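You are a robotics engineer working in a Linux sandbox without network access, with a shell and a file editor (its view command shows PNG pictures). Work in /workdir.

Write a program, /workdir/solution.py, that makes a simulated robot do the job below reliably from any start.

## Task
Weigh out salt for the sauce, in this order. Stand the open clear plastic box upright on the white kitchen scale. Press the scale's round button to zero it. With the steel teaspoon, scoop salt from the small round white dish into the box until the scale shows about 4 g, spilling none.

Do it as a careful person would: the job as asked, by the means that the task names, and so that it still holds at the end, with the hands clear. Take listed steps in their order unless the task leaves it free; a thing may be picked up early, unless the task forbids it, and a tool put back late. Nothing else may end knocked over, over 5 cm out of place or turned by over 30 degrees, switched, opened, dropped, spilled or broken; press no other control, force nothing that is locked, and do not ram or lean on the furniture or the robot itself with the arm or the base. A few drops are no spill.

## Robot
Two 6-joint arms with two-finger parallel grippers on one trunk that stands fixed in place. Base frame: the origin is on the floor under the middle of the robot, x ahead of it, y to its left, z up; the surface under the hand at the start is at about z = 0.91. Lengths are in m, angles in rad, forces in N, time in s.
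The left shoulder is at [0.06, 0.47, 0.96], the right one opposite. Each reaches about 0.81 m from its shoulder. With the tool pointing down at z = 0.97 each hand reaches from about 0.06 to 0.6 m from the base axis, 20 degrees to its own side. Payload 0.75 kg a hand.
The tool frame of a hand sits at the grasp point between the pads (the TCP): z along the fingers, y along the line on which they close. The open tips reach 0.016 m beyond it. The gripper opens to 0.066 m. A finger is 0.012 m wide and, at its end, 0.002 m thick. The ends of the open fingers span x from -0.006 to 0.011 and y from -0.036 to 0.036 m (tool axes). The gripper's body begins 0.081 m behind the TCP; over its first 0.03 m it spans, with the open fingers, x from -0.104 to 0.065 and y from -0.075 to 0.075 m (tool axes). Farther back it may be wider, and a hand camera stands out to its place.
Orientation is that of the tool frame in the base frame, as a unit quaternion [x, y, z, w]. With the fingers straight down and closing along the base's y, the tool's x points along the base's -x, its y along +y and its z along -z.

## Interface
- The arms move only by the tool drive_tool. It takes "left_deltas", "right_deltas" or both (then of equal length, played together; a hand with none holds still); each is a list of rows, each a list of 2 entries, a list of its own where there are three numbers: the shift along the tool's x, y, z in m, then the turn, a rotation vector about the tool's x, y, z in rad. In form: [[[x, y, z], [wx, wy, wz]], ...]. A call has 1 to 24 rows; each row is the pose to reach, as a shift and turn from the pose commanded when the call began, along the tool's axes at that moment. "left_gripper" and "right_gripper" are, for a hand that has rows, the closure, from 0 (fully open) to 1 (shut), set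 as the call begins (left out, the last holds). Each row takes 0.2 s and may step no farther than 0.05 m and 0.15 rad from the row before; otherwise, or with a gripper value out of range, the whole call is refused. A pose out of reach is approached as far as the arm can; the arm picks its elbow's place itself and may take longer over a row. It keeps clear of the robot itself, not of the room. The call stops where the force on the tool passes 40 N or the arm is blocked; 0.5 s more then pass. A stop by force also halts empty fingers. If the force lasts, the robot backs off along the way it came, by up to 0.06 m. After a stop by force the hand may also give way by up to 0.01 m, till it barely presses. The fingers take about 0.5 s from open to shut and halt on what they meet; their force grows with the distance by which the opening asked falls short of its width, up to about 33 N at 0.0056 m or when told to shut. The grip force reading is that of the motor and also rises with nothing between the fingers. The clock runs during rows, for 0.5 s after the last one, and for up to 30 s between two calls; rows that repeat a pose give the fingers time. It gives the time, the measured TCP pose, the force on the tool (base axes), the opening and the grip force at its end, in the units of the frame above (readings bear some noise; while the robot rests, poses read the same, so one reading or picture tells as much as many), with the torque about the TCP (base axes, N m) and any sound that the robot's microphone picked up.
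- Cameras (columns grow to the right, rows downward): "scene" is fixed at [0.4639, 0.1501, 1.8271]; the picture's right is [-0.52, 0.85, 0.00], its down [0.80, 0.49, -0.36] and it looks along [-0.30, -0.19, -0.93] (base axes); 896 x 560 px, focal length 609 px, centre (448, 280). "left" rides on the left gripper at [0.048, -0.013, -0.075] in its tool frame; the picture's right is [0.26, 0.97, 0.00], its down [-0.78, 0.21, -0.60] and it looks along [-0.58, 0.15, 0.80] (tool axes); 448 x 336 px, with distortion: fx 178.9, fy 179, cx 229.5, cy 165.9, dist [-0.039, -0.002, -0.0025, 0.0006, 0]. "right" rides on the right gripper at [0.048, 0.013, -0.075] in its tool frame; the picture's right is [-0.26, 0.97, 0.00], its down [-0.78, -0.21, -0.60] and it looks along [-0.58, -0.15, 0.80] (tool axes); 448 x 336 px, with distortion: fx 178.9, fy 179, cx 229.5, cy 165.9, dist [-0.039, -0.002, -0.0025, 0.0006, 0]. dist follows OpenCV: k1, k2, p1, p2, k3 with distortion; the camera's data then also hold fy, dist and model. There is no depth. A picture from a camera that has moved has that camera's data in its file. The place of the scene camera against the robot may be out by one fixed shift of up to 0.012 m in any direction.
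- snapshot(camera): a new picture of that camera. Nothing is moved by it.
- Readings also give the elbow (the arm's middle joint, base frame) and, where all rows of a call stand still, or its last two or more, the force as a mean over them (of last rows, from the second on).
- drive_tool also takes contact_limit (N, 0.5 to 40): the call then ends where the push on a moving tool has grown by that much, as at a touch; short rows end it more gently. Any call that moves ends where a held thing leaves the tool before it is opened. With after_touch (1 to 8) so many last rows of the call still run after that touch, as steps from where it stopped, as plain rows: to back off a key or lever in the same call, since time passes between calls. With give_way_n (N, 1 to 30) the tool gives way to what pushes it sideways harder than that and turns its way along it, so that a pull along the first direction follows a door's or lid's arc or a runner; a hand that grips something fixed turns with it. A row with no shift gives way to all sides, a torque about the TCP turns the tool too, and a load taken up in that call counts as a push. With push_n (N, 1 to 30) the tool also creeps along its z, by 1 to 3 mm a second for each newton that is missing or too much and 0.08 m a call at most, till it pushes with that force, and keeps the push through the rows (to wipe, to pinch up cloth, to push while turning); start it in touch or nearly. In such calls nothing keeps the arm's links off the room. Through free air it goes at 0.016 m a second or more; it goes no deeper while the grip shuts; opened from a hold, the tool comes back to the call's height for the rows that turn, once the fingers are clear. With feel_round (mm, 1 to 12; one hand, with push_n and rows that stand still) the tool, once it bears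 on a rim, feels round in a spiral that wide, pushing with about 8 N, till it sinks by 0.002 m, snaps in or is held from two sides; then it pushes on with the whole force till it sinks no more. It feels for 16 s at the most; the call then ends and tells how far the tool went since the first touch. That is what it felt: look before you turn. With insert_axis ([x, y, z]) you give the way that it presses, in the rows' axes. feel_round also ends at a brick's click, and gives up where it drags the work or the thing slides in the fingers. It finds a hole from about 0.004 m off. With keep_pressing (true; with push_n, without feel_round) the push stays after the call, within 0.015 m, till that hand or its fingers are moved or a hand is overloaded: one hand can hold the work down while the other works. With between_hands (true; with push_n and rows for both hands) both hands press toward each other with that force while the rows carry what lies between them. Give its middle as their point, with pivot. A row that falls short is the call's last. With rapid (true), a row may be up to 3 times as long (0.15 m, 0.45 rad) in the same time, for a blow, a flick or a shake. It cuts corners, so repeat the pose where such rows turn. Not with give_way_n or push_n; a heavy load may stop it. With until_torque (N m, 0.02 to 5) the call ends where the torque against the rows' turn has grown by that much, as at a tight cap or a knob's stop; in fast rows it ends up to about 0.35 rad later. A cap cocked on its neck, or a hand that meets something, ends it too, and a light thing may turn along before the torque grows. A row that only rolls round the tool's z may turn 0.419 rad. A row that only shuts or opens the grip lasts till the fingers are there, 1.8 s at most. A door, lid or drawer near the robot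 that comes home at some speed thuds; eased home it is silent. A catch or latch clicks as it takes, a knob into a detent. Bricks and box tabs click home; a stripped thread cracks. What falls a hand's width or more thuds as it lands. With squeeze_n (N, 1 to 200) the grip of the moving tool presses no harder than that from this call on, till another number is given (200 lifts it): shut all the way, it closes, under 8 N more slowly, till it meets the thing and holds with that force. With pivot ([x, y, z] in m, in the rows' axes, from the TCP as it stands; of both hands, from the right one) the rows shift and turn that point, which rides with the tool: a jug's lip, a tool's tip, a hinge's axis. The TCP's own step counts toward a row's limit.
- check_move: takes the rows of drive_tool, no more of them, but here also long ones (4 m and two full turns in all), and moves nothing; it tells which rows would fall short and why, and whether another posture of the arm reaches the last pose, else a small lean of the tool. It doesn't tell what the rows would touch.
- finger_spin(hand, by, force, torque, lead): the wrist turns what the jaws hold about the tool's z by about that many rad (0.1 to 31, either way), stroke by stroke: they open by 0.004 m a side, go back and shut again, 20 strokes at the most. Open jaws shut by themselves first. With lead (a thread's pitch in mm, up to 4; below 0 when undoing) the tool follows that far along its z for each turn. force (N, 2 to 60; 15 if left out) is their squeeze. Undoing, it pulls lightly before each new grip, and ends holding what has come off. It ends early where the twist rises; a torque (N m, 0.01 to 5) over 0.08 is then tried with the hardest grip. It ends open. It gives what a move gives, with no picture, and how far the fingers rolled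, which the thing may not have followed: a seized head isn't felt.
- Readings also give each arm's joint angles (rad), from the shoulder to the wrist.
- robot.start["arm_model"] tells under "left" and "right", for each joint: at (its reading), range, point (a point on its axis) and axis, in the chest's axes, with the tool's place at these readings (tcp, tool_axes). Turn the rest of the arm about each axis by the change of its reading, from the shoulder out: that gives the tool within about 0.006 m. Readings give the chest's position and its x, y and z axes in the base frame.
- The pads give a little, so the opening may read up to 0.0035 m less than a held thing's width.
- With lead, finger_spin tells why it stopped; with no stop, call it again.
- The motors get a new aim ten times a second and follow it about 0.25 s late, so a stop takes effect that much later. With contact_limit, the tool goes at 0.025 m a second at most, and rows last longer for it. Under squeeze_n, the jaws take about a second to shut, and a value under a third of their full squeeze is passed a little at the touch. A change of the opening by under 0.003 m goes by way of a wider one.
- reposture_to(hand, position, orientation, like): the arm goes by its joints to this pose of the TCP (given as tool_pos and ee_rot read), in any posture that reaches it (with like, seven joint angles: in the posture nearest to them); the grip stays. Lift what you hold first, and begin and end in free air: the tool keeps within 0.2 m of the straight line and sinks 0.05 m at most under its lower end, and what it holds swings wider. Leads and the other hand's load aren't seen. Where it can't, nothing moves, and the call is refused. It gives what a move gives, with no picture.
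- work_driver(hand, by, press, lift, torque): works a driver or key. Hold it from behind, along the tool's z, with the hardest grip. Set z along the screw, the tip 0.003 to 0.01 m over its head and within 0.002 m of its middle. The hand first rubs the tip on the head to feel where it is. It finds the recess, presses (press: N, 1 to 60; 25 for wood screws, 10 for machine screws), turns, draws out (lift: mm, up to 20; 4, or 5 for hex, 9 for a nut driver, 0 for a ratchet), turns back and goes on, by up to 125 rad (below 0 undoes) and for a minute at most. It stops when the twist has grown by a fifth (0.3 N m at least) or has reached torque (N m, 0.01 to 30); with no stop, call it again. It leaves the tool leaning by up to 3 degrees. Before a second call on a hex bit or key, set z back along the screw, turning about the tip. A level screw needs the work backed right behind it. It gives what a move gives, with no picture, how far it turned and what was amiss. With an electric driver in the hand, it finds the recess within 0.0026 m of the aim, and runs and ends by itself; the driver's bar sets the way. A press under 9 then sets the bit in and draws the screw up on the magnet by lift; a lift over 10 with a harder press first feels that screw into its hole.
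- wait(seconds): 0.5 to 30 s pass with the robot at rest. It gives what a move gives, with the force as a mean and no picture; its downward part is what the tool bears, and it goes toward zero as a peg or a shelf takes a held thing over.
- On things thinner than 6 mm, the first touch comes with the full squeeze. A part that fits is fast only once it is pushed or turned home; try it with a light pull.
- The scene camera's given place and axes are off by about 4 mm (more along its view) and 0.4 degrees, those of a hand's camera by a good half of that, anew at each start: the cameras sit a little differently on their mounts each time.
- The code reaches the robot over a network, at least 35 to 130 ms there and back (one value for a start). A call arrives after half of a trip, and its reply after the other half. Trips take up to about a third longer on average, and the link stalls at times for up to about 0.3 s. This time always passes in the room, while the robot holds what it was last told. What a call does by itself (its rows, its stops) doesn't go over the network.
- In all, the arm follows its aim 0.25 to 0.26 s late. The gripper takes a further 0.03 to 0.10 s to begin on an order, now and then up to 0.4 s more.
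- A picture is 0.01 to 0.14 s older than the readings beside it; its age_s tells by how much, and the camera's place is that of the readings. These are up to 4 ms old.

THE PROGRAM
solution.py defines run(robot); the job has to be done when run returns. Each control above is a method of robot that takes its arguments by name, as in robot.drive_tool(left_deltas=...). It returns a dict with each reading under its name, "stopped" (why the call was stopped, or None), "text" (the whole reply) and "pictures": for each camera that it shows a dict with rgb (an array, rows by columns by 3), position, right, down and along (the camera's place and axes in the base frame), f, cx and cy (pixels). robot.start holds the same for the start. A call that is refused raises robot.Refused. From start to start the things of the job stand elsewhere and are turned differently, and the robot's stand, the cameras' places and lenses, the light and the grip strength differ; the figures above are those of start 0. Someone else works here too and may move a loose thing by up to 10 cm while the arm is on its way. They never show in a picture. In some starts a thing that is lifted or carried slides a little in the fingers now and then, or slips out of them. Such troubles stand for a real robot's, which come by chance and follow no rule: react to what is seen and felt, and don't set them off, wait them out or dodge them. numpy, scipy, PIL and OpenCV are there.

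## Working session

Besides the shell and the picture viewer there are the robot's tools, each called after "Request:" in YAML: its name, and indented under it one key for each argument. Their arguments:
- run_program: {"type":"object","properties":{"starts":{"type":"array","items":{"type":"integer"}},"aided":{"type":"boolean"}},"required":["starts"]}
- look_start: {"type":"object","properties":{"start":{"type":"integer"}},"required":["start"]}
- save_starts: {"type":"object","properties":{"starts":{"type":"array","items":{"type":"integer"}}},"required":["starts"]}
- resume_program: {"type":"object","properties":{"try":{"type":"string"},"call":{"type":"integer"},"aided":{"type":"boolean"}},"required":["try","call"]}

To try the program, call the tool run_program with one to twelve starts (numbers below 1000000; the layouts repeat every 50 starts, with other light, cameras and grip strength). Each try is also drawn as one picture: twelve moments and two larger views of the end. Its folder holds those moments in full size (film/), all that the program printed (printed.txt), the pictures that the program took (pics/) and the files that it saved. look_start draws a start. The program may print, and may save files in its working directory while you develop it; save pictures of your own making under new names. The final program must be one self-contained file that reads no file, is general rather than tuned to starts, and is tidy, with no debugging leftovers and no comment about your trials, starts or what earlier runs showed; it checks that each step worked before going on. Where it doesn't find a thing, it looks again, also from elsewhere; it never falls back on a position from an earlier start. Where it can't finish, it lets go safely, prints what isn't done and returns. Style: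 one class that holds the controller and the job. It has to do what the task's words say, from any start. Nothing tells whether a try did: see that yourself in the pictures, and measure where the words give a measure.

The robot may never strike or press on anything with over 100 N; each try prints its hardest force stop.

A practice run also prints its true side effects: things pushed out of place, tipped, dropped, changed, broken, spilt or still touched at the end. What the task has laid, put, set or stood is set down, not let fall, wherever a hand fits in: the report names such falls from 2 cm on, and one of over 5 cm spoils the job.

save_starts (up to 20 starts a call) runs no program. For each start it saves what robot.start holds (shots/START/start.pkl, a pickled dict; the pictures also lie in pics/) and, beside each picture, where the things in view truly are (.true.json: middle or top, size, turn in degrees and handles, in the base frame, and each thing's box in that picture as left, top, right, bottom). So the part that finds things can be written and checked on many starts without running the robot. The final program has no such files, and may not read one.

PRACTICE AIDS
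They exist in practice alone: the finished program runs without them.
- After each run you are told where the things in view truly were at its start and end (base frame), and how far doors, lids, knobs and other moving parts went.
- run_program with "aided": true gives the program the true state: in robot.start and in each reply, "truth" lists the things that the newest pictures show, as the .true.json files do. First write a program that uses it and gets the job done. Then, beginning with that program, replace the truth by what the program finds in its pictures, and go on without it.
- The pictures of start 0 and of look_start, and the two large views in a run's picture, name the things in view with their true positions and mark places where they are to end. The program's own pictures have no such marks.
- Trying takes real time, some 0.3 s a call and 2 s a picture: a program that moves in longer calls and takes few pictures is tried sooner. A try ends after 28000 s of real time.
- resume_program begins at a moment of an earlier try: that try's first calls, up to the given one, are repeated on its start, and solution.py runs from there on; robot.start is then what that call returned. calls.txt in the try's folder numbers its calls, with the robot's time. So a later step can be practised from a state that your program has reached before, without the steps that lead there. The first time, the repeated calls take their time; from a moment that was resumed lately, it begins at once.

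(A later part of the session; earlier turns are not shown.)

View /workdir/runs/003_start0/film.png

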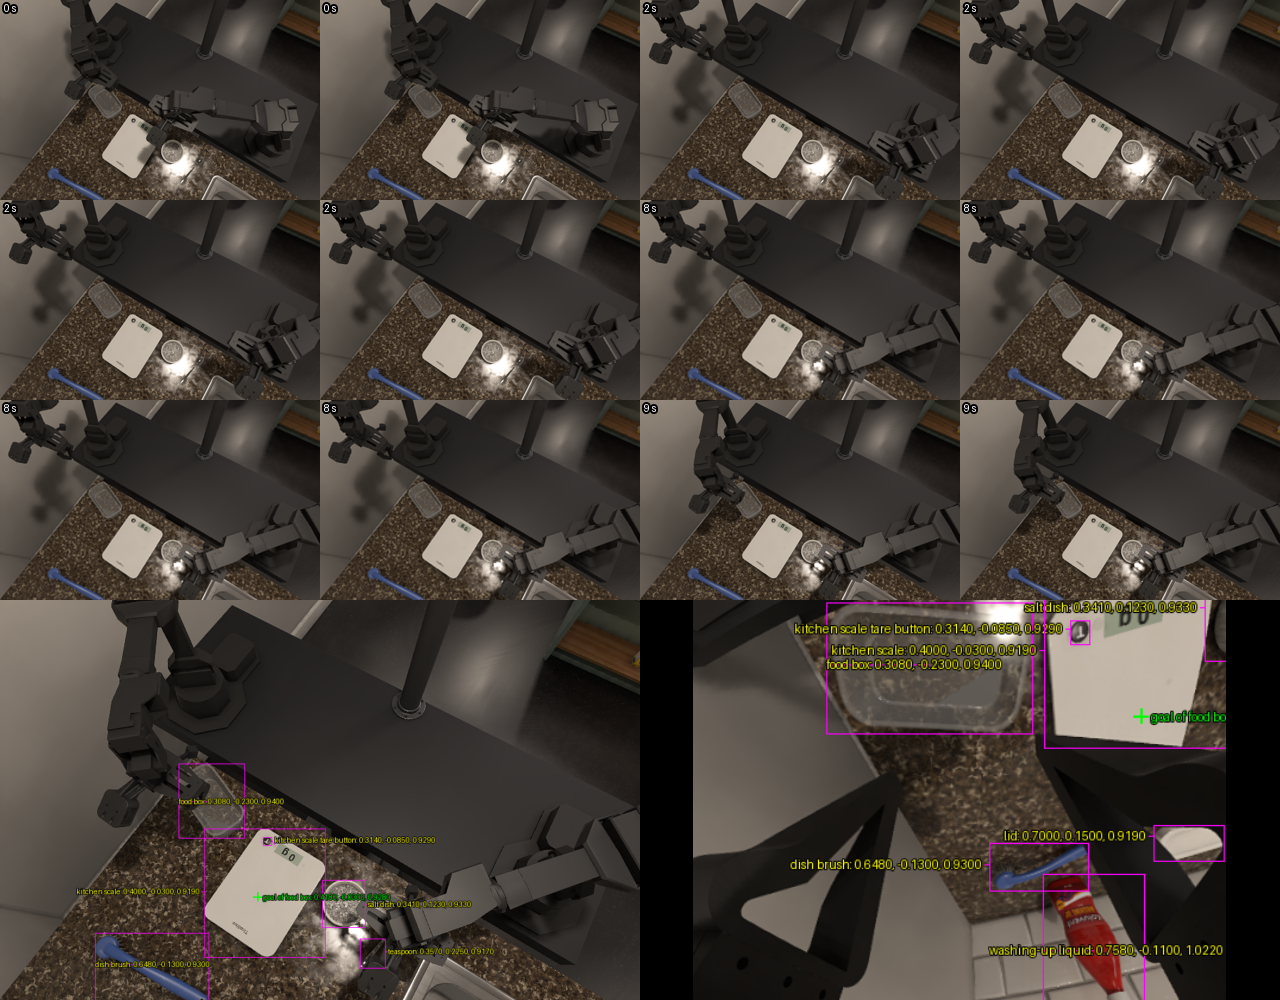

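```bash
cd /workdir; cat > tools/vis.py <<'E'
import numpy as np, cv2
from scipy.spatial.transform import Rotation as Rot
Z0=0.91
def pose(R,p):
    T=np.eye(4); T[:3,:3]=R; T[:3,3]=p; return T
def ortho(R):
    u,_,v=np.linalg.svd(R); return u@v
class View:
    def __init__(s,pic):
        s.rgb=pic['rgb']; s.given=pose(ortho(np.c_[pic['right'],pic['down'],pic['along']]),pic['position']); s.T=s.given.copy()
        s.K=np.array([[pic['f'],0,pic['cx']-.5],[0,pic.get('fy',pic['f']),pic['cy']-.5],[0,0,1.]])
        s.dist=np.array(pic.get('dist',np.zeros(5)),float)
    def project(s,P,T=None):
        T=s.T if T is None else T
        c=(np.asarray(P)-T[:3,3])@T[:3,:3]
        z=np.maximum(c[...,2],1e-4); x=c[...,0]/z; y=c[...,1]/z
        r2=x*x+y*y; bad=(r2>3.5)|(c[...,2]<0.005); r2=np.minimum(r2,3.5)
        k1,k2,p1,p2,k3=s.dist
        g=1+r2*(k1+r2*(k2+r2*k3))
        u=s.K[0,0]*(x*g+2*p1*x*y+p2*(r2+2*x*x))+s.K[0,2]; v=s.K[1,1]*(y*g+p1*(r2+2*y*y)+2*p2*x*y)+s.K[1,2]
        return np.stack([np.where(bad,-1e4,u),np.where(bad,-1e4,v)],-1)
    def rays(s,uv):
        n=cv2.undistortPointsIter(np.asarray(uv,float).reshape(-1,1,2),s.K,s.dist,None,None,(3,30,1e-9)).reshape(-1,2)
        return np.c_[n,np.ones(len(n))]@s.T[:3,:3].T
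    def onplane(s,uv,z):
        d=s.rays(uv); return s.T[:3,3]+d*((z-s.T[2,3])/d[:,2])[:,None]
    def top(s,x0,y0,nx,ny,res,z,img=None,interp=cv2.INTER_LINEAR):
        X,Y=np.meshgrid(x0+res*np.arange(nx),y0+res*np.arange(ny),indexing='ij')
        uv=s.project(np.stack([X,Y,np.full_like(X,z)],-1)).astype(np.float32)
        h,w=s.rgb.shape[:2]
        ok=(uv[...,0]>=0)&(uv[...,0]<=w-1)&(uv[...,1]>=0)&(uv[...,1]<=h-1)
        return cv2.remap(s.rgb if img is None else img,uv[...,0],uv[...,1],interp),ok
RES=0.00125; X0,Y0,NX,NY=0.15,-0.5,560,880
def texture(rgb,ok):
    g=np.log(rgb.astype(np.float32).mean(2)+8); w=ok.astype(np.float32)
    bl=lambda a,s:cv2.GaussianBlur(a*w,(0,0),s)/(cv2.GaussianBlur(w,(0,0),s)+1e-4)
    d=bl(g,1.0)-bl(g,4)
    e=np.sqrt(bl(d*d,7))
    return (d/(e+0.03)*w).astype(np.float32),e*w
def locate(v,M,search=(40,8,3),dbg=False):
    for S in search:
        im,ok=v.top(X0,Y0,NX,NY,RES,Z0)
        X,Y=np.meshgrid(X0+RES*np.arange(NX),Y0+RES*np.arange(NY),indexing='ij')
        h=v.T[2,3]-Z0
        ok&=np.hypot(X-v.T[0,3],Y-v.T[1,3])<1.8*h+0.03
        t,e=texture(im,ok)
        r=14 if S>10 else 11; P=[];Q=[];sc=[]
        good=cv2.erode(ok.astype(np.uint8),np.ones((2*r+1,2*r+1)))>0
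        st=14
        for i in range(r+S,NX-r-S,st):
            for j in range(r+S,NY-r-S,st):
                if not good[i,j] or e[i,j]<0.03: continue
                c=cv2.matchTemplate(M[i-r-S:i+r+S+1,j-r-S:j+r+S+1],t[i-r:i+r+1,j-r:j+r+1],cv2.TM_CCOEFF_NORMED)
                a,b=np.unravel_index(c.argmax(),c.shape)
                if c[a,b]<0.5 or not(0<a<2*S and 0<b<2*S): continue
                f=lambda l,m,n:0.5*(l-n)/(l-2*m+n-1e-9)
                da=a-S+f(*c[a-1:a+2,b]); db=b-S+f(*c[a,b-1:b+2])
                P.append([X0+RES*i,Y0+RES*j,Z0]); Q.append([X0+RES*(i+da),Y0+RES*(j+db),Z0]); sc.append(c[a,b])
        if len(P)<12: return None
        P=np.array(P);Q=np.array(Q)
        H,inl=cv2.findHomography(P[:,:2]*1000,Q[:,:2]*1000,cv2.RANSAC,2.5 if S>10 else 1.2,maxIters=4000)
        if H is None: return None
        inl=inl.ravel()>0
        if inl.sum()<10: return None
        uv=v.project(P[inl]); Ti=np.linalg.inv(v.T)
        rv,tv=cv2.solvePnPRefineLM(Q[inl],uv,v.K,v.dist,cv2.Rodrigues(Ti[:3,:3])[0],Ti[:3,3].reshape(3,1).copy())
        v.T=np.linalg.inv(pose(cv2.Rodrigues(rv)[0],tv.ravel()))
        rms=np.sqrt(((v.project(Q[inl])-uv)**2).sum(1).mean())
        if dbg: print(S,len(P),inl.sum(),rms)
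    return inl.sum(),len(P),rms
E
cat > tools/t1.py <<'E'
import sys,pickle,time; sys.path.insert(0,'/workdir/tools')
from vis import *
np.set_printoptions(precision=1,suppress=True,linewidth=150)
for i in range(20):
    s=pickle.load(open(f'shots/{i}/start.pkl','rb'))
    sv=View(s['pictures']['scene']); im,ok=sv.top(X0,Y0,NX,NY,RES,Z0); M,_=texture(im,ok)
    out=f'{i:2d}'
    for h in ('left','right'):
        v=View(s['pictures'][h]); t=time.time(); r=locate(v,M)
        if r is None: out+=' | none'; continue
        tool=pose(Rot.from_quat(s[h+'_ee_rot']).as_matrix(),s[h+'_tool_pos'])
        tt=v.T@np.linalg.inv(v.given)@tool
        out+=' | %3d/%3d %.2f dp %s dr %s %.1fs'%(*r,(tt-tool)[:3,3]*1000,np.degrees(Rot.from_matrix(tt[:3,:3]@tool[:3,:3].T).as_rotvec()),time.time()-t)
    print(out)
E
python3 tools/t1.py; python3 -c "import torch" ; python3 -c "import matplotlib; print('mpl')"; python3 -c "import sklearn"; which gcc
```

```text
 0 | 260/322 0.28 dp [-9.9  5.9  5.9] dr [-2.3  1.1 -1.4] 0.9s | 296/325 0.24 dp [-9.  10.8 -1.9] dr [ 3.5  2.5 -1.9] 0.7s
 1 | 340/408 0.28 dp [ 5.8 -7.8  0.1] dr [ 3.4 -5.   0.4] 0.8s | 297/324 0.20 dp [  4.  -13.1   0.8] dr [-2.1  0.1 -4.1] 0.7s
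 2 | 389/453 0.26 dp [-8.1 -1.4 -0.4] dr [-1.5 -0.7  1.6] 0.8s | none
 3 | 343/412 0.21 dp [-12.2  -6.2   2.4] dr [-0.6 -2.8  4.7] 1.0s |  14/ 16 0.30 dp [-10.8   7.4  11.1] dr [-1.3 -0.7  0.8] 0.4s
 4 | 144/214 0.32 dp [ -9.  -10.1   4.7] dr [-3.8 -0.3  1.6] 1.0s | 250/319 0.25 dp [-4.4 -3.7  3.6] dr [ 0.8  1.  -0.3] 0.7s
 5 | 413/467 0.28 dp [ 6.2 23.7  0.5] dr [ 2.6 -0.9 -3.6] 0.8s | 273/317 0.28 dp [-3.4 10.1 11. ] dr [-0.1  1.7 -2.6] 1.0s
 6 | 249/293 0.23 dp [-3.2 -8.1  0.7] dr [-1.7  2.6 -1.2] 1.1s | 298/328 0.22 dp [-0.8 -8.9 -0.4] dr [ 1.5  1.5 -2.7] 0.7s
 7 | 392/432 0.20 dp [2.8 6.6 0.3] dr [ 0.3  1.6 -0.3] 1.1s | none
 8 | 316/389 0.23 dp [-7.8 -3.  -1. ] dr [-2.5  1.5  0.3] 1.0s |  15/ 18 0.28 dp [ 3.8 16.   9.5] dr [-0.9  0.8 -1.4] 0.3s
 9 | 249/295 0.24 dp [ 6.7 -2.4  0.6] dr [-0.4 -0.   6.8] 0.8s | 248/339 0.22 dp [15.3 -4.8 -4.4] dr [-3.8 -2.3 -3. ] 0.7s
10 | 378/447 0.24 dp [ 2.4 -5.3  2.4] dr [-1.8  1.4  1.1] 0.9s | 242/279 0.20 dp [ 2.8 -2.7  0.5] dr [ 0.3 -1.4  2.7] 0.8s
11 | 248/294 0.24 dp [ -0.5 -10.3  -0.9] dr [-0.2 -1.9  0.9] 0.9s | 205/244 0.26 dp [  0.9 -12.4   2.9] dr [-1.   1.5  0.6] 0.8s
12 | 256/394 0.27 dp [-5.8 10.8  3.9] dr [-0.5  1.1 -2.9] 0.9s | none
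13 |  63/ 84 0.23 dp [ 4.5 -2.9  0.4] dr [-1.8 -0.2  0.7] 0.5s | 241/277 0.21 dp [ 3.9 -5.4  0.3] dr [ 1.2 -0.7  1.1] 0.7s
14 | 269/369 0.32 dp [13.2 -4.6 -1.2] dr [ 1.4 -0.8  1. ] 0.8s | 245/313 0.21 dp [ 1.5 -4.7 -1.1] dr [ 1.6 -0.8  1.9] 0.7s
15 | 170/209 0.28 dp [ 2.5 -0.2  4.9] dr [-1.3  0.8 -0. ] 1.0s | 251/287 0.20 dp [ 2.8 -1.1  1.7] dr [-1.  -2.5  1.8] 0.8s
16 | 329/395 0.20 dp [12.1  6.7 -2.9] dr [ 1.2  2.  -3.2] 1.0s | 309/330 0.19 dp [7.6 1.9 1.2] dr [-0.7 -2.1 -0.1] 1.0s
17 | 383/460 0.24 dp [ 6.7 -2.2  0.5] dr [ 0.5 -4.2  2.2] 1.2s | 374/434 0.19 dp [ 6.1 -0.   0.7] dr [-2.9 -1.7  4.6] 0.9s
18 | 282/396 0.24 dp [-10.6  11.8   5.3] dr [ 0.2  3.8 -2.2] 1.1s | none
19 | 277/319 0.26 dp [-0.6 -8.2 -0.2] dr [-1.7  0.8 -3. ] 0.9s | 346/378 0.21 dp [ 4.  -5.3 -4.4] dr [-0.7 -2.7  4.6] 0.7sTraceback (most recent call last):
  File "<string>", line 1, in <module>
    import torch
ModuleNotFoundError: No module named 'torch'
Traceback (most recent call last):
  File "<string>", line 1, in <module>
    import matplotlib; print('mpl')
    ^^^^^^^^^^^^^^^^^
ModuleNotFoundError: No module named 'matplotlib'
Traceback (most recent call last):
  File "<string>", line 1, in <module>
    import sklearn
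ModuleNotFoundError: No module named 'sklearn'
which: no gcc in (/usr/local/sbin:/usr/local/bin:/usr/sbin:/usr/bin:/sbin:/bin)
```

```bash
cd /workdir; cat > tools/kin.py <<'E'
import numpy as np
from scipy.spatial.transform import Rotation as Rot
from vis import pose, ortho
inv=np.linalg.inv
def rot(v): return Rot.from_rotvec(v).as_matrix()
def rvec(R): return Rot.from_matrix(R).as_rotvec()
def unit(v): v=np.asarray(v,float); return v/np.linalg.norm(v)
def turn(a,u,v):
    u=u-a*(a@u); v=v-a*(a@v); return np.arctan2(a@np.cross(u,v),u@v)
def wrap(a): return (a+np.pi)%(2*np.pi)-np.pi
def down(yaw=0,lean=0,roll=0):
    "tool -x heads along yaw; fingers lean toward that heading"
    return rot([0,0,yaw])@rot([roll,0,0])@rot([0,-lean,0])@np.diag([-1.,1,-1])
J=[0,1,3,4,5,6]
class Arm:
    def __init__(s,start,hand):
        m=start['arm_model'][hand]; c=np.array(start['chest position'])
        s.at=np.array(m['at'])[J]; s.range=np.array(m['range'])[J]; s.point=np.array(m['point'])[J]+c
        s.axis=np.array([unit(a) for a in np.array(m['axis'])[J]]); s.home=pose(ortho(np.array(m['tool_axes']).T),np.array(m['tcp'])+c)
    def chain(s,q):
        T=np.eye(4); out=[]
        for a,p,d in zip(s.axis,s.point,q-s.at):
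            R=rot(a*d); T=T@pose(R,p-R@p); out.append(T)
        return out
    def fk(s,q): return s.chain(q)[-1]@s.home
    def ik(s,T):
        S,E,W=s.point[1],s.point[2],s.point[4]; a=s.axis
        w=(T@inv(s.home)@np.r_[W,1])[:3]-S
        l1,l2=np.linalg.norm(E-S),np.linalg.norm(W-E)
        c=(w@w-l1*l1-l2*l2)/(2*l1*l2)
        if abs(c)>1: return None
        d=np.zeros(6); d[0]=turn(a[0],W-S,w)
        d[2]=np.arccos(c)-turn(a[2],E-S,W-E)
        d[1]=turn(a[1],E-S+rot(a[2]*d[2])@(W-E),rot(-a[0]*d[0])@w)
        R=(rot(a[0]*d[0])@rot(a[1]*d[1])@rot(a[2]*d[2])).T@T[:3,:3]@s.home[:3,:3].T
        z0=s.home[:3,2]; f=unit(W-E); z=R@z0
        d[4]=np.arccos(np.clip(f@z,-1,1))-turn(a[4],f,z0)
        d[3]=turn(a[3],rot(a[4]*d[4])@z0,z)
        d[5]=turn(a[5],s.home[:3,0],(rot(a[3]*d[3])@rot(a[4]*d[4])).T@R@s.home[:3,0])
        return wrap(s.at+d)
    def margin(s,q): return -1 if q is None else min((q-s.range[:,0]).min(),(s.range[:,1]-q).min())
class Ctl:
    def __init__(s,robot):
        s.robot=robot; s.r=robot.start; s.arm={h:Arm(robot.start,h) for h in('left','right')}
        s.cmd={h:s.read(h) for h in s.arm}; s.log=[]
    def read(s,h): return pose(Rot.from_quat(s.r[h+'_ee_rot']).as_matrix(),s.r[h+'_tool_pos'])
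    def q(s,h): return np.array(s.r[h+'_joint angles'])[J]
    def rows(s,h,poses,**k):
        for i in range(0,len(poses),24):
            C=inv(s.cmd[h]); rows=[[(C@T)[:3,3].tolist(),rvec((C@T)[:3,:3]).tolist()] for T in poses[i:i+24]]
            s.r=s.robot.drive_tool(**{h+'_deltas':rows},**k); s.cmd[h]=poses[i:i+24][-1]
            if s.r['stopped']: print('stopped',s.r['stopped']); s.cmd[h]=s.read(h); return s.r['stopped']
    def path(s,h,T,step=0.035,ang=0.12,A=None,joints=True):
        A=s.cmd[h] if A is None else A; arm=s.arm[h]; qa,qb=arm.ik(A),arm.ik(T); w=rvec(A[:3,:3].T@T[:3,:3])
        big=joints and qa is not None and qb is not None and np.abs(qa-qb)[3:].max()>1.0
        tot=np.abs(qa-qb)[3:].sum()*0.8+abs(qa-qb)[0] if big else np.linalg.norm(w)
        n=int(max(1,np.ceil(np.linalg.norm(T[:3,3]-A[:3,3])/step),np.ceil(tot/ang)))
        out=[pose(arm.fk(qa+(qb-qa)*u)[:3,:3] if big else A[:3,:3]@rot(w*u),A[:3,3]+(T-A)[:3,3]*u) for u in np.arange(1,n)/n]
        return out+[T]
    def move(s,h,T,step=0.035,ang=0.12,hold=1,**k): return s.rows(h,s.path(h,T,step,ang)+[T]*hold,**k)
    def snap(s,cam,tag=''):
        r=s.robot.snapshot(camera=cam); p=r['pictures'][cam]
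        s.log.append(dict(tag=tag,cam=cam,pic=p,truth=r.get('truth'),r={k:v for k,v in s.r.items() if k not in('pictures','truth','text')},cmd={h:c.copy() for h,c in s.cmd.items()}))
        return p
E
python3 - <<'E'
import sys,pickle; sys.path.insert(0,'/workdir/tools')
from kin import *
np.set_printoptions(precision=3,suppress=True,linewidth=150)
s=pickle.load(open('shots/0/start.pkl','rb')); log=pickle.load(open('runs/003_start0/log.pkl','rb'))
for h in('left','right'):
  a=Arm(s,h)
  for n,k,r in log:
    if 'left_tool_pos' in r:
        q=np.array(r[h+'_joint angles'])[J]; T=a.fk(q); print(h,(T[:3,3]-r[h+'_tool_pos'])*1000, a.ik(T)-q)
  rng=np.random.default_rng(0)
  for i in range(3):
    q=a.at+rng.uniform(-.7,.7,6); print(a.ik(a.fk(q))-q)
E
cat > solution.py <<'E'
import sys,pickle; sys.path.insert(0,'/workdir/tools')
from kin import *
def run(robot):
    c=Ctl(robot); tr={t['name']:t for t in robot.start['truth']}
    park={'left':pose(down(0.3),[0.27,0.52,1.17]),'right':pose(down(0),[0.27,-0.52,1.17])}
    for h in park: c.move(h,park[h])
    c.snap('scene','map'); tr.update({t['name']:t for t in c.log[-1]['truth']})
    rng=np.random.default_rng(1)
    for h,sg in(('left',1),('right',-1)):
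        n=0
        while n<22:
            p=np.array([rng.uniform(.3,.52),sg*rng.uniform(0,.3),rng.uniform(1.04,1.12)])
            rad=np.arctan2(p[1]-sg*.47,p[0]-.06)
            T=pose(down(rad+rng.uniform(-1,1)*(2.6 if n%2 else 0.8),rng.uniform(-.3,.6),rng.uniform(-.3,.3)),p)
            if c.arm[h].margin(c.arm[h].ik(T))<0.25: continue
            n+=1; c.move(h,T); c.snap(h,'cal')
        if h=='left':
            sp=np.array(tr['teaspoon']['centre']); yaw=np.radians(tr['teaspoon']['yaw']); d=np.array(tr['salt dish']['centre'])
            for p,y,l in [(sp+[0.03,0,.14],0,-0.3),(sp+[0,0,.09],yaw,0),(sp+[0,0,.06],yaw,0),(sp+[0,0,.06],yaw+np.pi,0),(sp+[0,0,.06],yaw+np.pi/2,0),(sp+[0,0,.06],yaw-np.pi/2,0),(d+[0.03,0,.1],0,-.3),(d+[0,0,.07],-1,0),(d+[0,0.03,.07],-1,.3)]:
                T=pose(down(y,l),p)
                if c.arm[h].margin(c.arm[h].ik(T))<0.1: print('skip',p,y,l); continue
                U=c.cmd[h].copy(); U[2,3]=1.06; c.move(h,U,hold=0); U=T.copy(); U[2,3]=1.06; c.move(h,U,hold=0)
                c.move(h,T); c.snap(h,'close')
            U=c.cmd[h].copy(); U[2,3]=1.1; c.move(h,U,hold=0)
        U=pose(down(0),[0.4,-0.0+sg*.05,1.0]); c.move(h,pose(U[:3,:3],U[:3,3]+[0,0,.08]))
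        for g in (0,0.3,0.6,0.87,1): c.move(h,c.cmd[h],hold=3,**{h+'_gripper':g}); c.snap(h,'grip')
        c.move(h,park[h],**{h+'_gripper':0})
    c.snap('scene','map')
    pickle.dump((robot.start,c.log),open('log.pkl','wb'))
E
```

```text
left [ 0.728  0.083 -0.22 ] [-0.  0. -0.  0. -0.  0.]
left [0.216 0.203 0.19 ] [-0.  0. -0.  0. -0.  0.]
left [ 0.198 -0.025  0.103] [-0.  0. -0.  0. -0.  0.]
left [-0.005  0.017 -0.402] [-0.  0. -0.  0. -0. -0.]
left [ 0.502 -0.117  0.45 ] [-0.  0. -0.  0. -0. -0.]
[ 0.    -0.073  0.148  0.047 -0.059  0.066]
[-0.     0.    -0.     0.001 -0.     0.   ]
[ 0. -0.  0. -0.  0.  0.]
right [ 0.546 -0.188  0.218] [-0.  0. -0.  0. -0.  0.]
right [ 0.342  0.174 -0.177] [-0.  0. -0.  0. -0.  0.]
right [ 0.082  0.102 -0.568] [-0.  0. -0.  0. -0.  0.]
right [0.071 0.054 0.384] [-0.  0. -0.  0. -0.  0.]
right [ 0.842 -0.365  0.08 ] [-0.  0. -0.  0. -0.  0.]
[-0. -0.  0. -0.  0. -0.]
[ 0.     0.    -0.     0.001 -0.     0.   ]
[-0. -0.  0. -0. -0. -0.]
```

Request:
run_program:
  starts: [1,4,9]
  aided: true

```text
start 1: the program ran to its end; ended at 223 s after 153 calls; force stops 0; side effects: none; picture: runs/004_start1/film.png
truly, at the start (base frame, m): food box middle [0.329, -0.247, 0.94], turned -155.0 degrees; kitchen scale pan top [0.418, -0.03, 0.928], turned -90.0 degrees; kitchen scale tare button middle [0.314, -0.085, 0.929], slid to -0.0 (shut 0.0, open 0.002); teaspoon middle [0.46, 0.264, 0.918], turned -143.0 degrees; salt dish middle [0.278, 0.141, 0.933], turned -74.0 degrees; kitchen scale middle [0.4, -0.03, 0.919], turned -90.0 degrees; top sink unit drawer middle [0.475, -0.08, 0.788], slid to 0.0 (shut 0.0, open 0.475); dish brush middle [0.648, -0.13, 0.93], turned -85.0 degrees
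truly, at the end (base frame, m): food box middle [0.329, -0.247, 0.94], turned -155.0 degrees; kitchen scale pan top [0.418, -0.03, 0.928], turned -90.0 degrees; kitchen scale tare button middle [0.314, -0.085, 0.929], slid to -0.0 (shut 0.0, open 0.002); teaspoon middle [0.536, 0.208, 0.917], turned -163.0 degrees; salt dish middle [0.278, 0.141, 0.933], turned -74.0 degrees; tap spout middle [0.7, 0.575, 1.182], turned to 0.0 degrees (shut 0.0, open 60.0)
truly, parts that move: kitchen scale tare button slides from 0 (shut) to 2 (open) mm: -0 at the start, -0 to -0 on the way, -0 at the end; top sink unit drawer slides from 0 (shut) to 475 (open) mm: 0 at the start, 0 to 0 on the way, 0 at the end; tap spout turns from 0 (shut) to 60 (open) degrees: 0 at the start, 0 to 0 on the way, 0 at the end; tap lever turns from 0 (shut) to 40 (open) degrees: 0 at the start, 0 to 0 on the way, 0 at the end
skip [0.49  0.264 1.058] 0 -0.3

start 4: the program ran to its end; ended at 213 s after 148 calls; force stops 0; side effects: none; picture: runs/004_start4/film.png
truly, at the start (base frame, m): food box middle [0.332, -0.204, 0.94], turned -4.0 degrees; kitchen scale pan top [0.418, -0.03, 0.928], turned -90.0 degrees; kitchen scale tare button middle [0.314, -0.085, 0.929], slid to -0.0 (shut 0.0, open 0.002); teaspoon middle [0.292, 0.24, 0.917], turned 42.0 degrees; salt dish middle [0.415, 0.118, 0.933], turned 84.0 degrees; kitchen scale middle [0.4, -0.03, 0.919], turned -90.0 degrees; top sink unit drawer middle [0.475, -0.08, 0.788], slid to 0.0 (shut 0.0, open 0.475); dish brush middle [0.648, -0.13, 0.93], turned -85.0 degrees
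truly, at the end (base frame, m): food box middle [0.332, -0.204, 0.94], turned -4.0 degrees; kitchen scale pan top [0.418, -0.03, 0.928], turned -90.0 degrees; kitchen scale tare button middle [0.314, -0.085, 0.929], slid to -0.0 (shut 0.0, open 0.002); teaspoon middle [0.352, 0.217, 0.917], turned 41.0 degrees; salt dish middle [0.415, 0.118, 0.933], turned 84.0 degrees; tap spout middle [0.7, 0.575, 1.182], turned to 0.0 degrees (shut 0.0, open 60.0); tap lever middle [0.778, 0.515, 0.982], turned to 0.0 degrees (shut 0.0, open 40.0)
truly, parts that move: kitchen scale tare button slides from 0 (shut) to 2 (open) mm: -0 at the start, -0 to -0 on the way, -0 at the end; top sink unit drawer slides from 0 (shut) to 475 (open) mm: 0 at the start, 0 to 0 on the way, 0 at the end; tap lever turns from 0 (shut) to 40 (open) degrees: 0 at the start, 0 to 0 on the way, 0 at the end; tap spout turns from 0 (shut) to 60 (open) degrees: 0 at the start, 0 to 0 on the way, 0 at the end
skip [0.292 0.24  0.977] 2.303834612632515 0
skip [0.445 0.118 1.033] 0 -0.3

start 9: the program ran to its end; ended at 226 s after 152 calls; force stops 0; side effects: none; picture: runs/004_start9/film.png
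truly, at the start (base frame, m): food box middle [0.404, -0.255, 0.94], turned -29.0 degrees; kitchen scale pan top [0.418, -0.03, 0.928], turned -90.0 degrees; kitchen scale tare button middle [0.314, -0.085, 0.929], slid to -0.0 (shut 0.0, open 0.002); teaspoon middle [0.291, 0.196, 0.917], turned 93.0 degrees; salt dish middle [0.49, 0.124, 0.933], turned 165.0 degrees; kitchen scale middle [0.4, -0.03, 0.919], turned -90.0 degrees; top sink unit drawer middle [0.475, -0.08, 0.788], slid to 0.0 (shut 0.0, open 0.475); dish brush middle [0.648, -0.13, 0.93], turned -85.0 degrees
truly, at the end (base frame, m): food box middle [0.404, -0.255, 0.94], turned -29.0 degrees; kitchen scale pan top [0.418, -0.03, 0.928], turned -90.0 degrees; kitchen scale tare button middle [0.314, -0.085, 0.929], slid to -0.0 (shut 0.0, open 0.002); teaspoon middle [0.291, 0.196, 0.917], turned 93.0 degrees; salt dish middle [0.49, 0.124, 0.933], turned 165.0 degrees; tap spout middle [0.7, 0.575, 1.182], turned to 0.0 degrees (shut 0.0, open 60.0)
truly, parts that move: kitchen scale tare button slides from 0 (shut) to 2 (open) mm: -0 at the start, -0 to -0 on the way, -0 at the end; top sink unit drawer slides from 0 (shut) to 475 (open) mm: 0 at the start, 0 to 0 on the way, 0 at the end; tap spout turns from 0 (shut) to 60 (open) degrees: 0 at the start, 0 to 0 on the way, 0 at the end; tap lever turns from 0 (shut) to 40 (open) degrees: 0 at the start, 0 to 0 on the way, 0 at the end; second sink unit drawer slides from 0 (shut) to 475 (open) mm: 0 at the start, 0 to 0 on the way, 0 at the end
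skip [0.52  0.124 1.033] 0 -0.3
```

```bash
cd /workdir; cat > tools/mont.py <<'E'
import cv2,numpy as np
def mont(ims,cols,path,scale=1,labels=None,bgr=False):
    ims=[np.ascontiguousarray(i if i.ndim==3 else np.dstack([i]*3)) for i in ims]
    if scale!=1: ims=[cv2.resize(i,None,fx=scale,fy=scale,interpolation=cv2.INTER_CUBIC if scale>1 else cv2.INTER_AREA) for i in ims]
    H=max(i.shape[0] for i in ims); W=max(i.shape[1] for i in ims); rows=-(-len(ims)//cols)
    out=np.zeros((rows*H,cols*W,3),np.uint8)
    for k,i in enumerate(ims):
        i=i.copy()
        if labels: cv2.putText(i,str(labels[k]),(3,14),0,0.5,(255,255,0),1,cv2.LINE_AA)
        out[k//cols*H:k//cols*H+i.shape[0],k%cols*W:k%cols*W+i.shape[1]]=i
    cv2.imwrite(path,out if bgr else out[...,::-1])
E
python3 - <<'E'
import sys,pickle; sys.path.insert(0,'/workdir/tools')
from mont import *
st,log=pickle.load(open('runs/004_start9/log.pkl','rb'))
ims=[l['pic']['rgb'] for l in log if l['tag']=='close']+[l['pic']['rgb'] for l in log if l['tag']=='grip' and l['cam']=='left'][1:]
mont(ims,4,'tmp/a.png',1.1)
print([ (l['tag'],[t['centre'] for t in l['truth'] if t['name']=='teaspoon']) for l in pickle.load(open('runs/004_start1/log.pkl','rb'))[1]][:25])
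E
```

```text
[('map', [[0.46, 0.264, 0.918]]), ('cal', [[0.46, 0.264, 0.918]]), ('cal', [[0.46, 0.264, 0.918]]), ('cal', [[0.46, 0.264, 0.918]]), ('cal', [[0.46, 0.264, 0.918]]), ('cal', [[0.46, 0.264, 0.918]]), ('cal', [[0.46, 0.264, 0.918]]), ('cal', [[0.46, 0.264, 0.918]]), ('cal', [[0.46, 0.264, 0.918]]), ('cal', [[0.46, 0.264, 0.918]]), ('cal', [[0.46, 0.264, 0.918]]), ('cal', [[0.46, 0.264, 0.918]]), ('cal', [[0.46, 0.264, 0.918]]), ('cal', [[0.46, 0.264, 0.918]]), ('cal', [[0.46, 0.264, 0.918]]), ('cal', [[0.46, 0.264, 0.918]]), ('cal', [[0.46, 0.264, 0.918]]), ('cal', [[0.46, 0.264, 0.918]]), ('cal', [[0.46, 0.264, 0.918]]), ('cal', [[0.46, 0.264, 0.918]]), ('cal', [[0.46, 0.264, 0.918]]), ('cal', [[0.46, 0.264, 0.918]]), ('cal', [[0.46, 0.264, 0.918]]), ('close', [[0.46, 0.264, 0.918]]), ('close', [[0.515, 0.224, 0.917]])]
```

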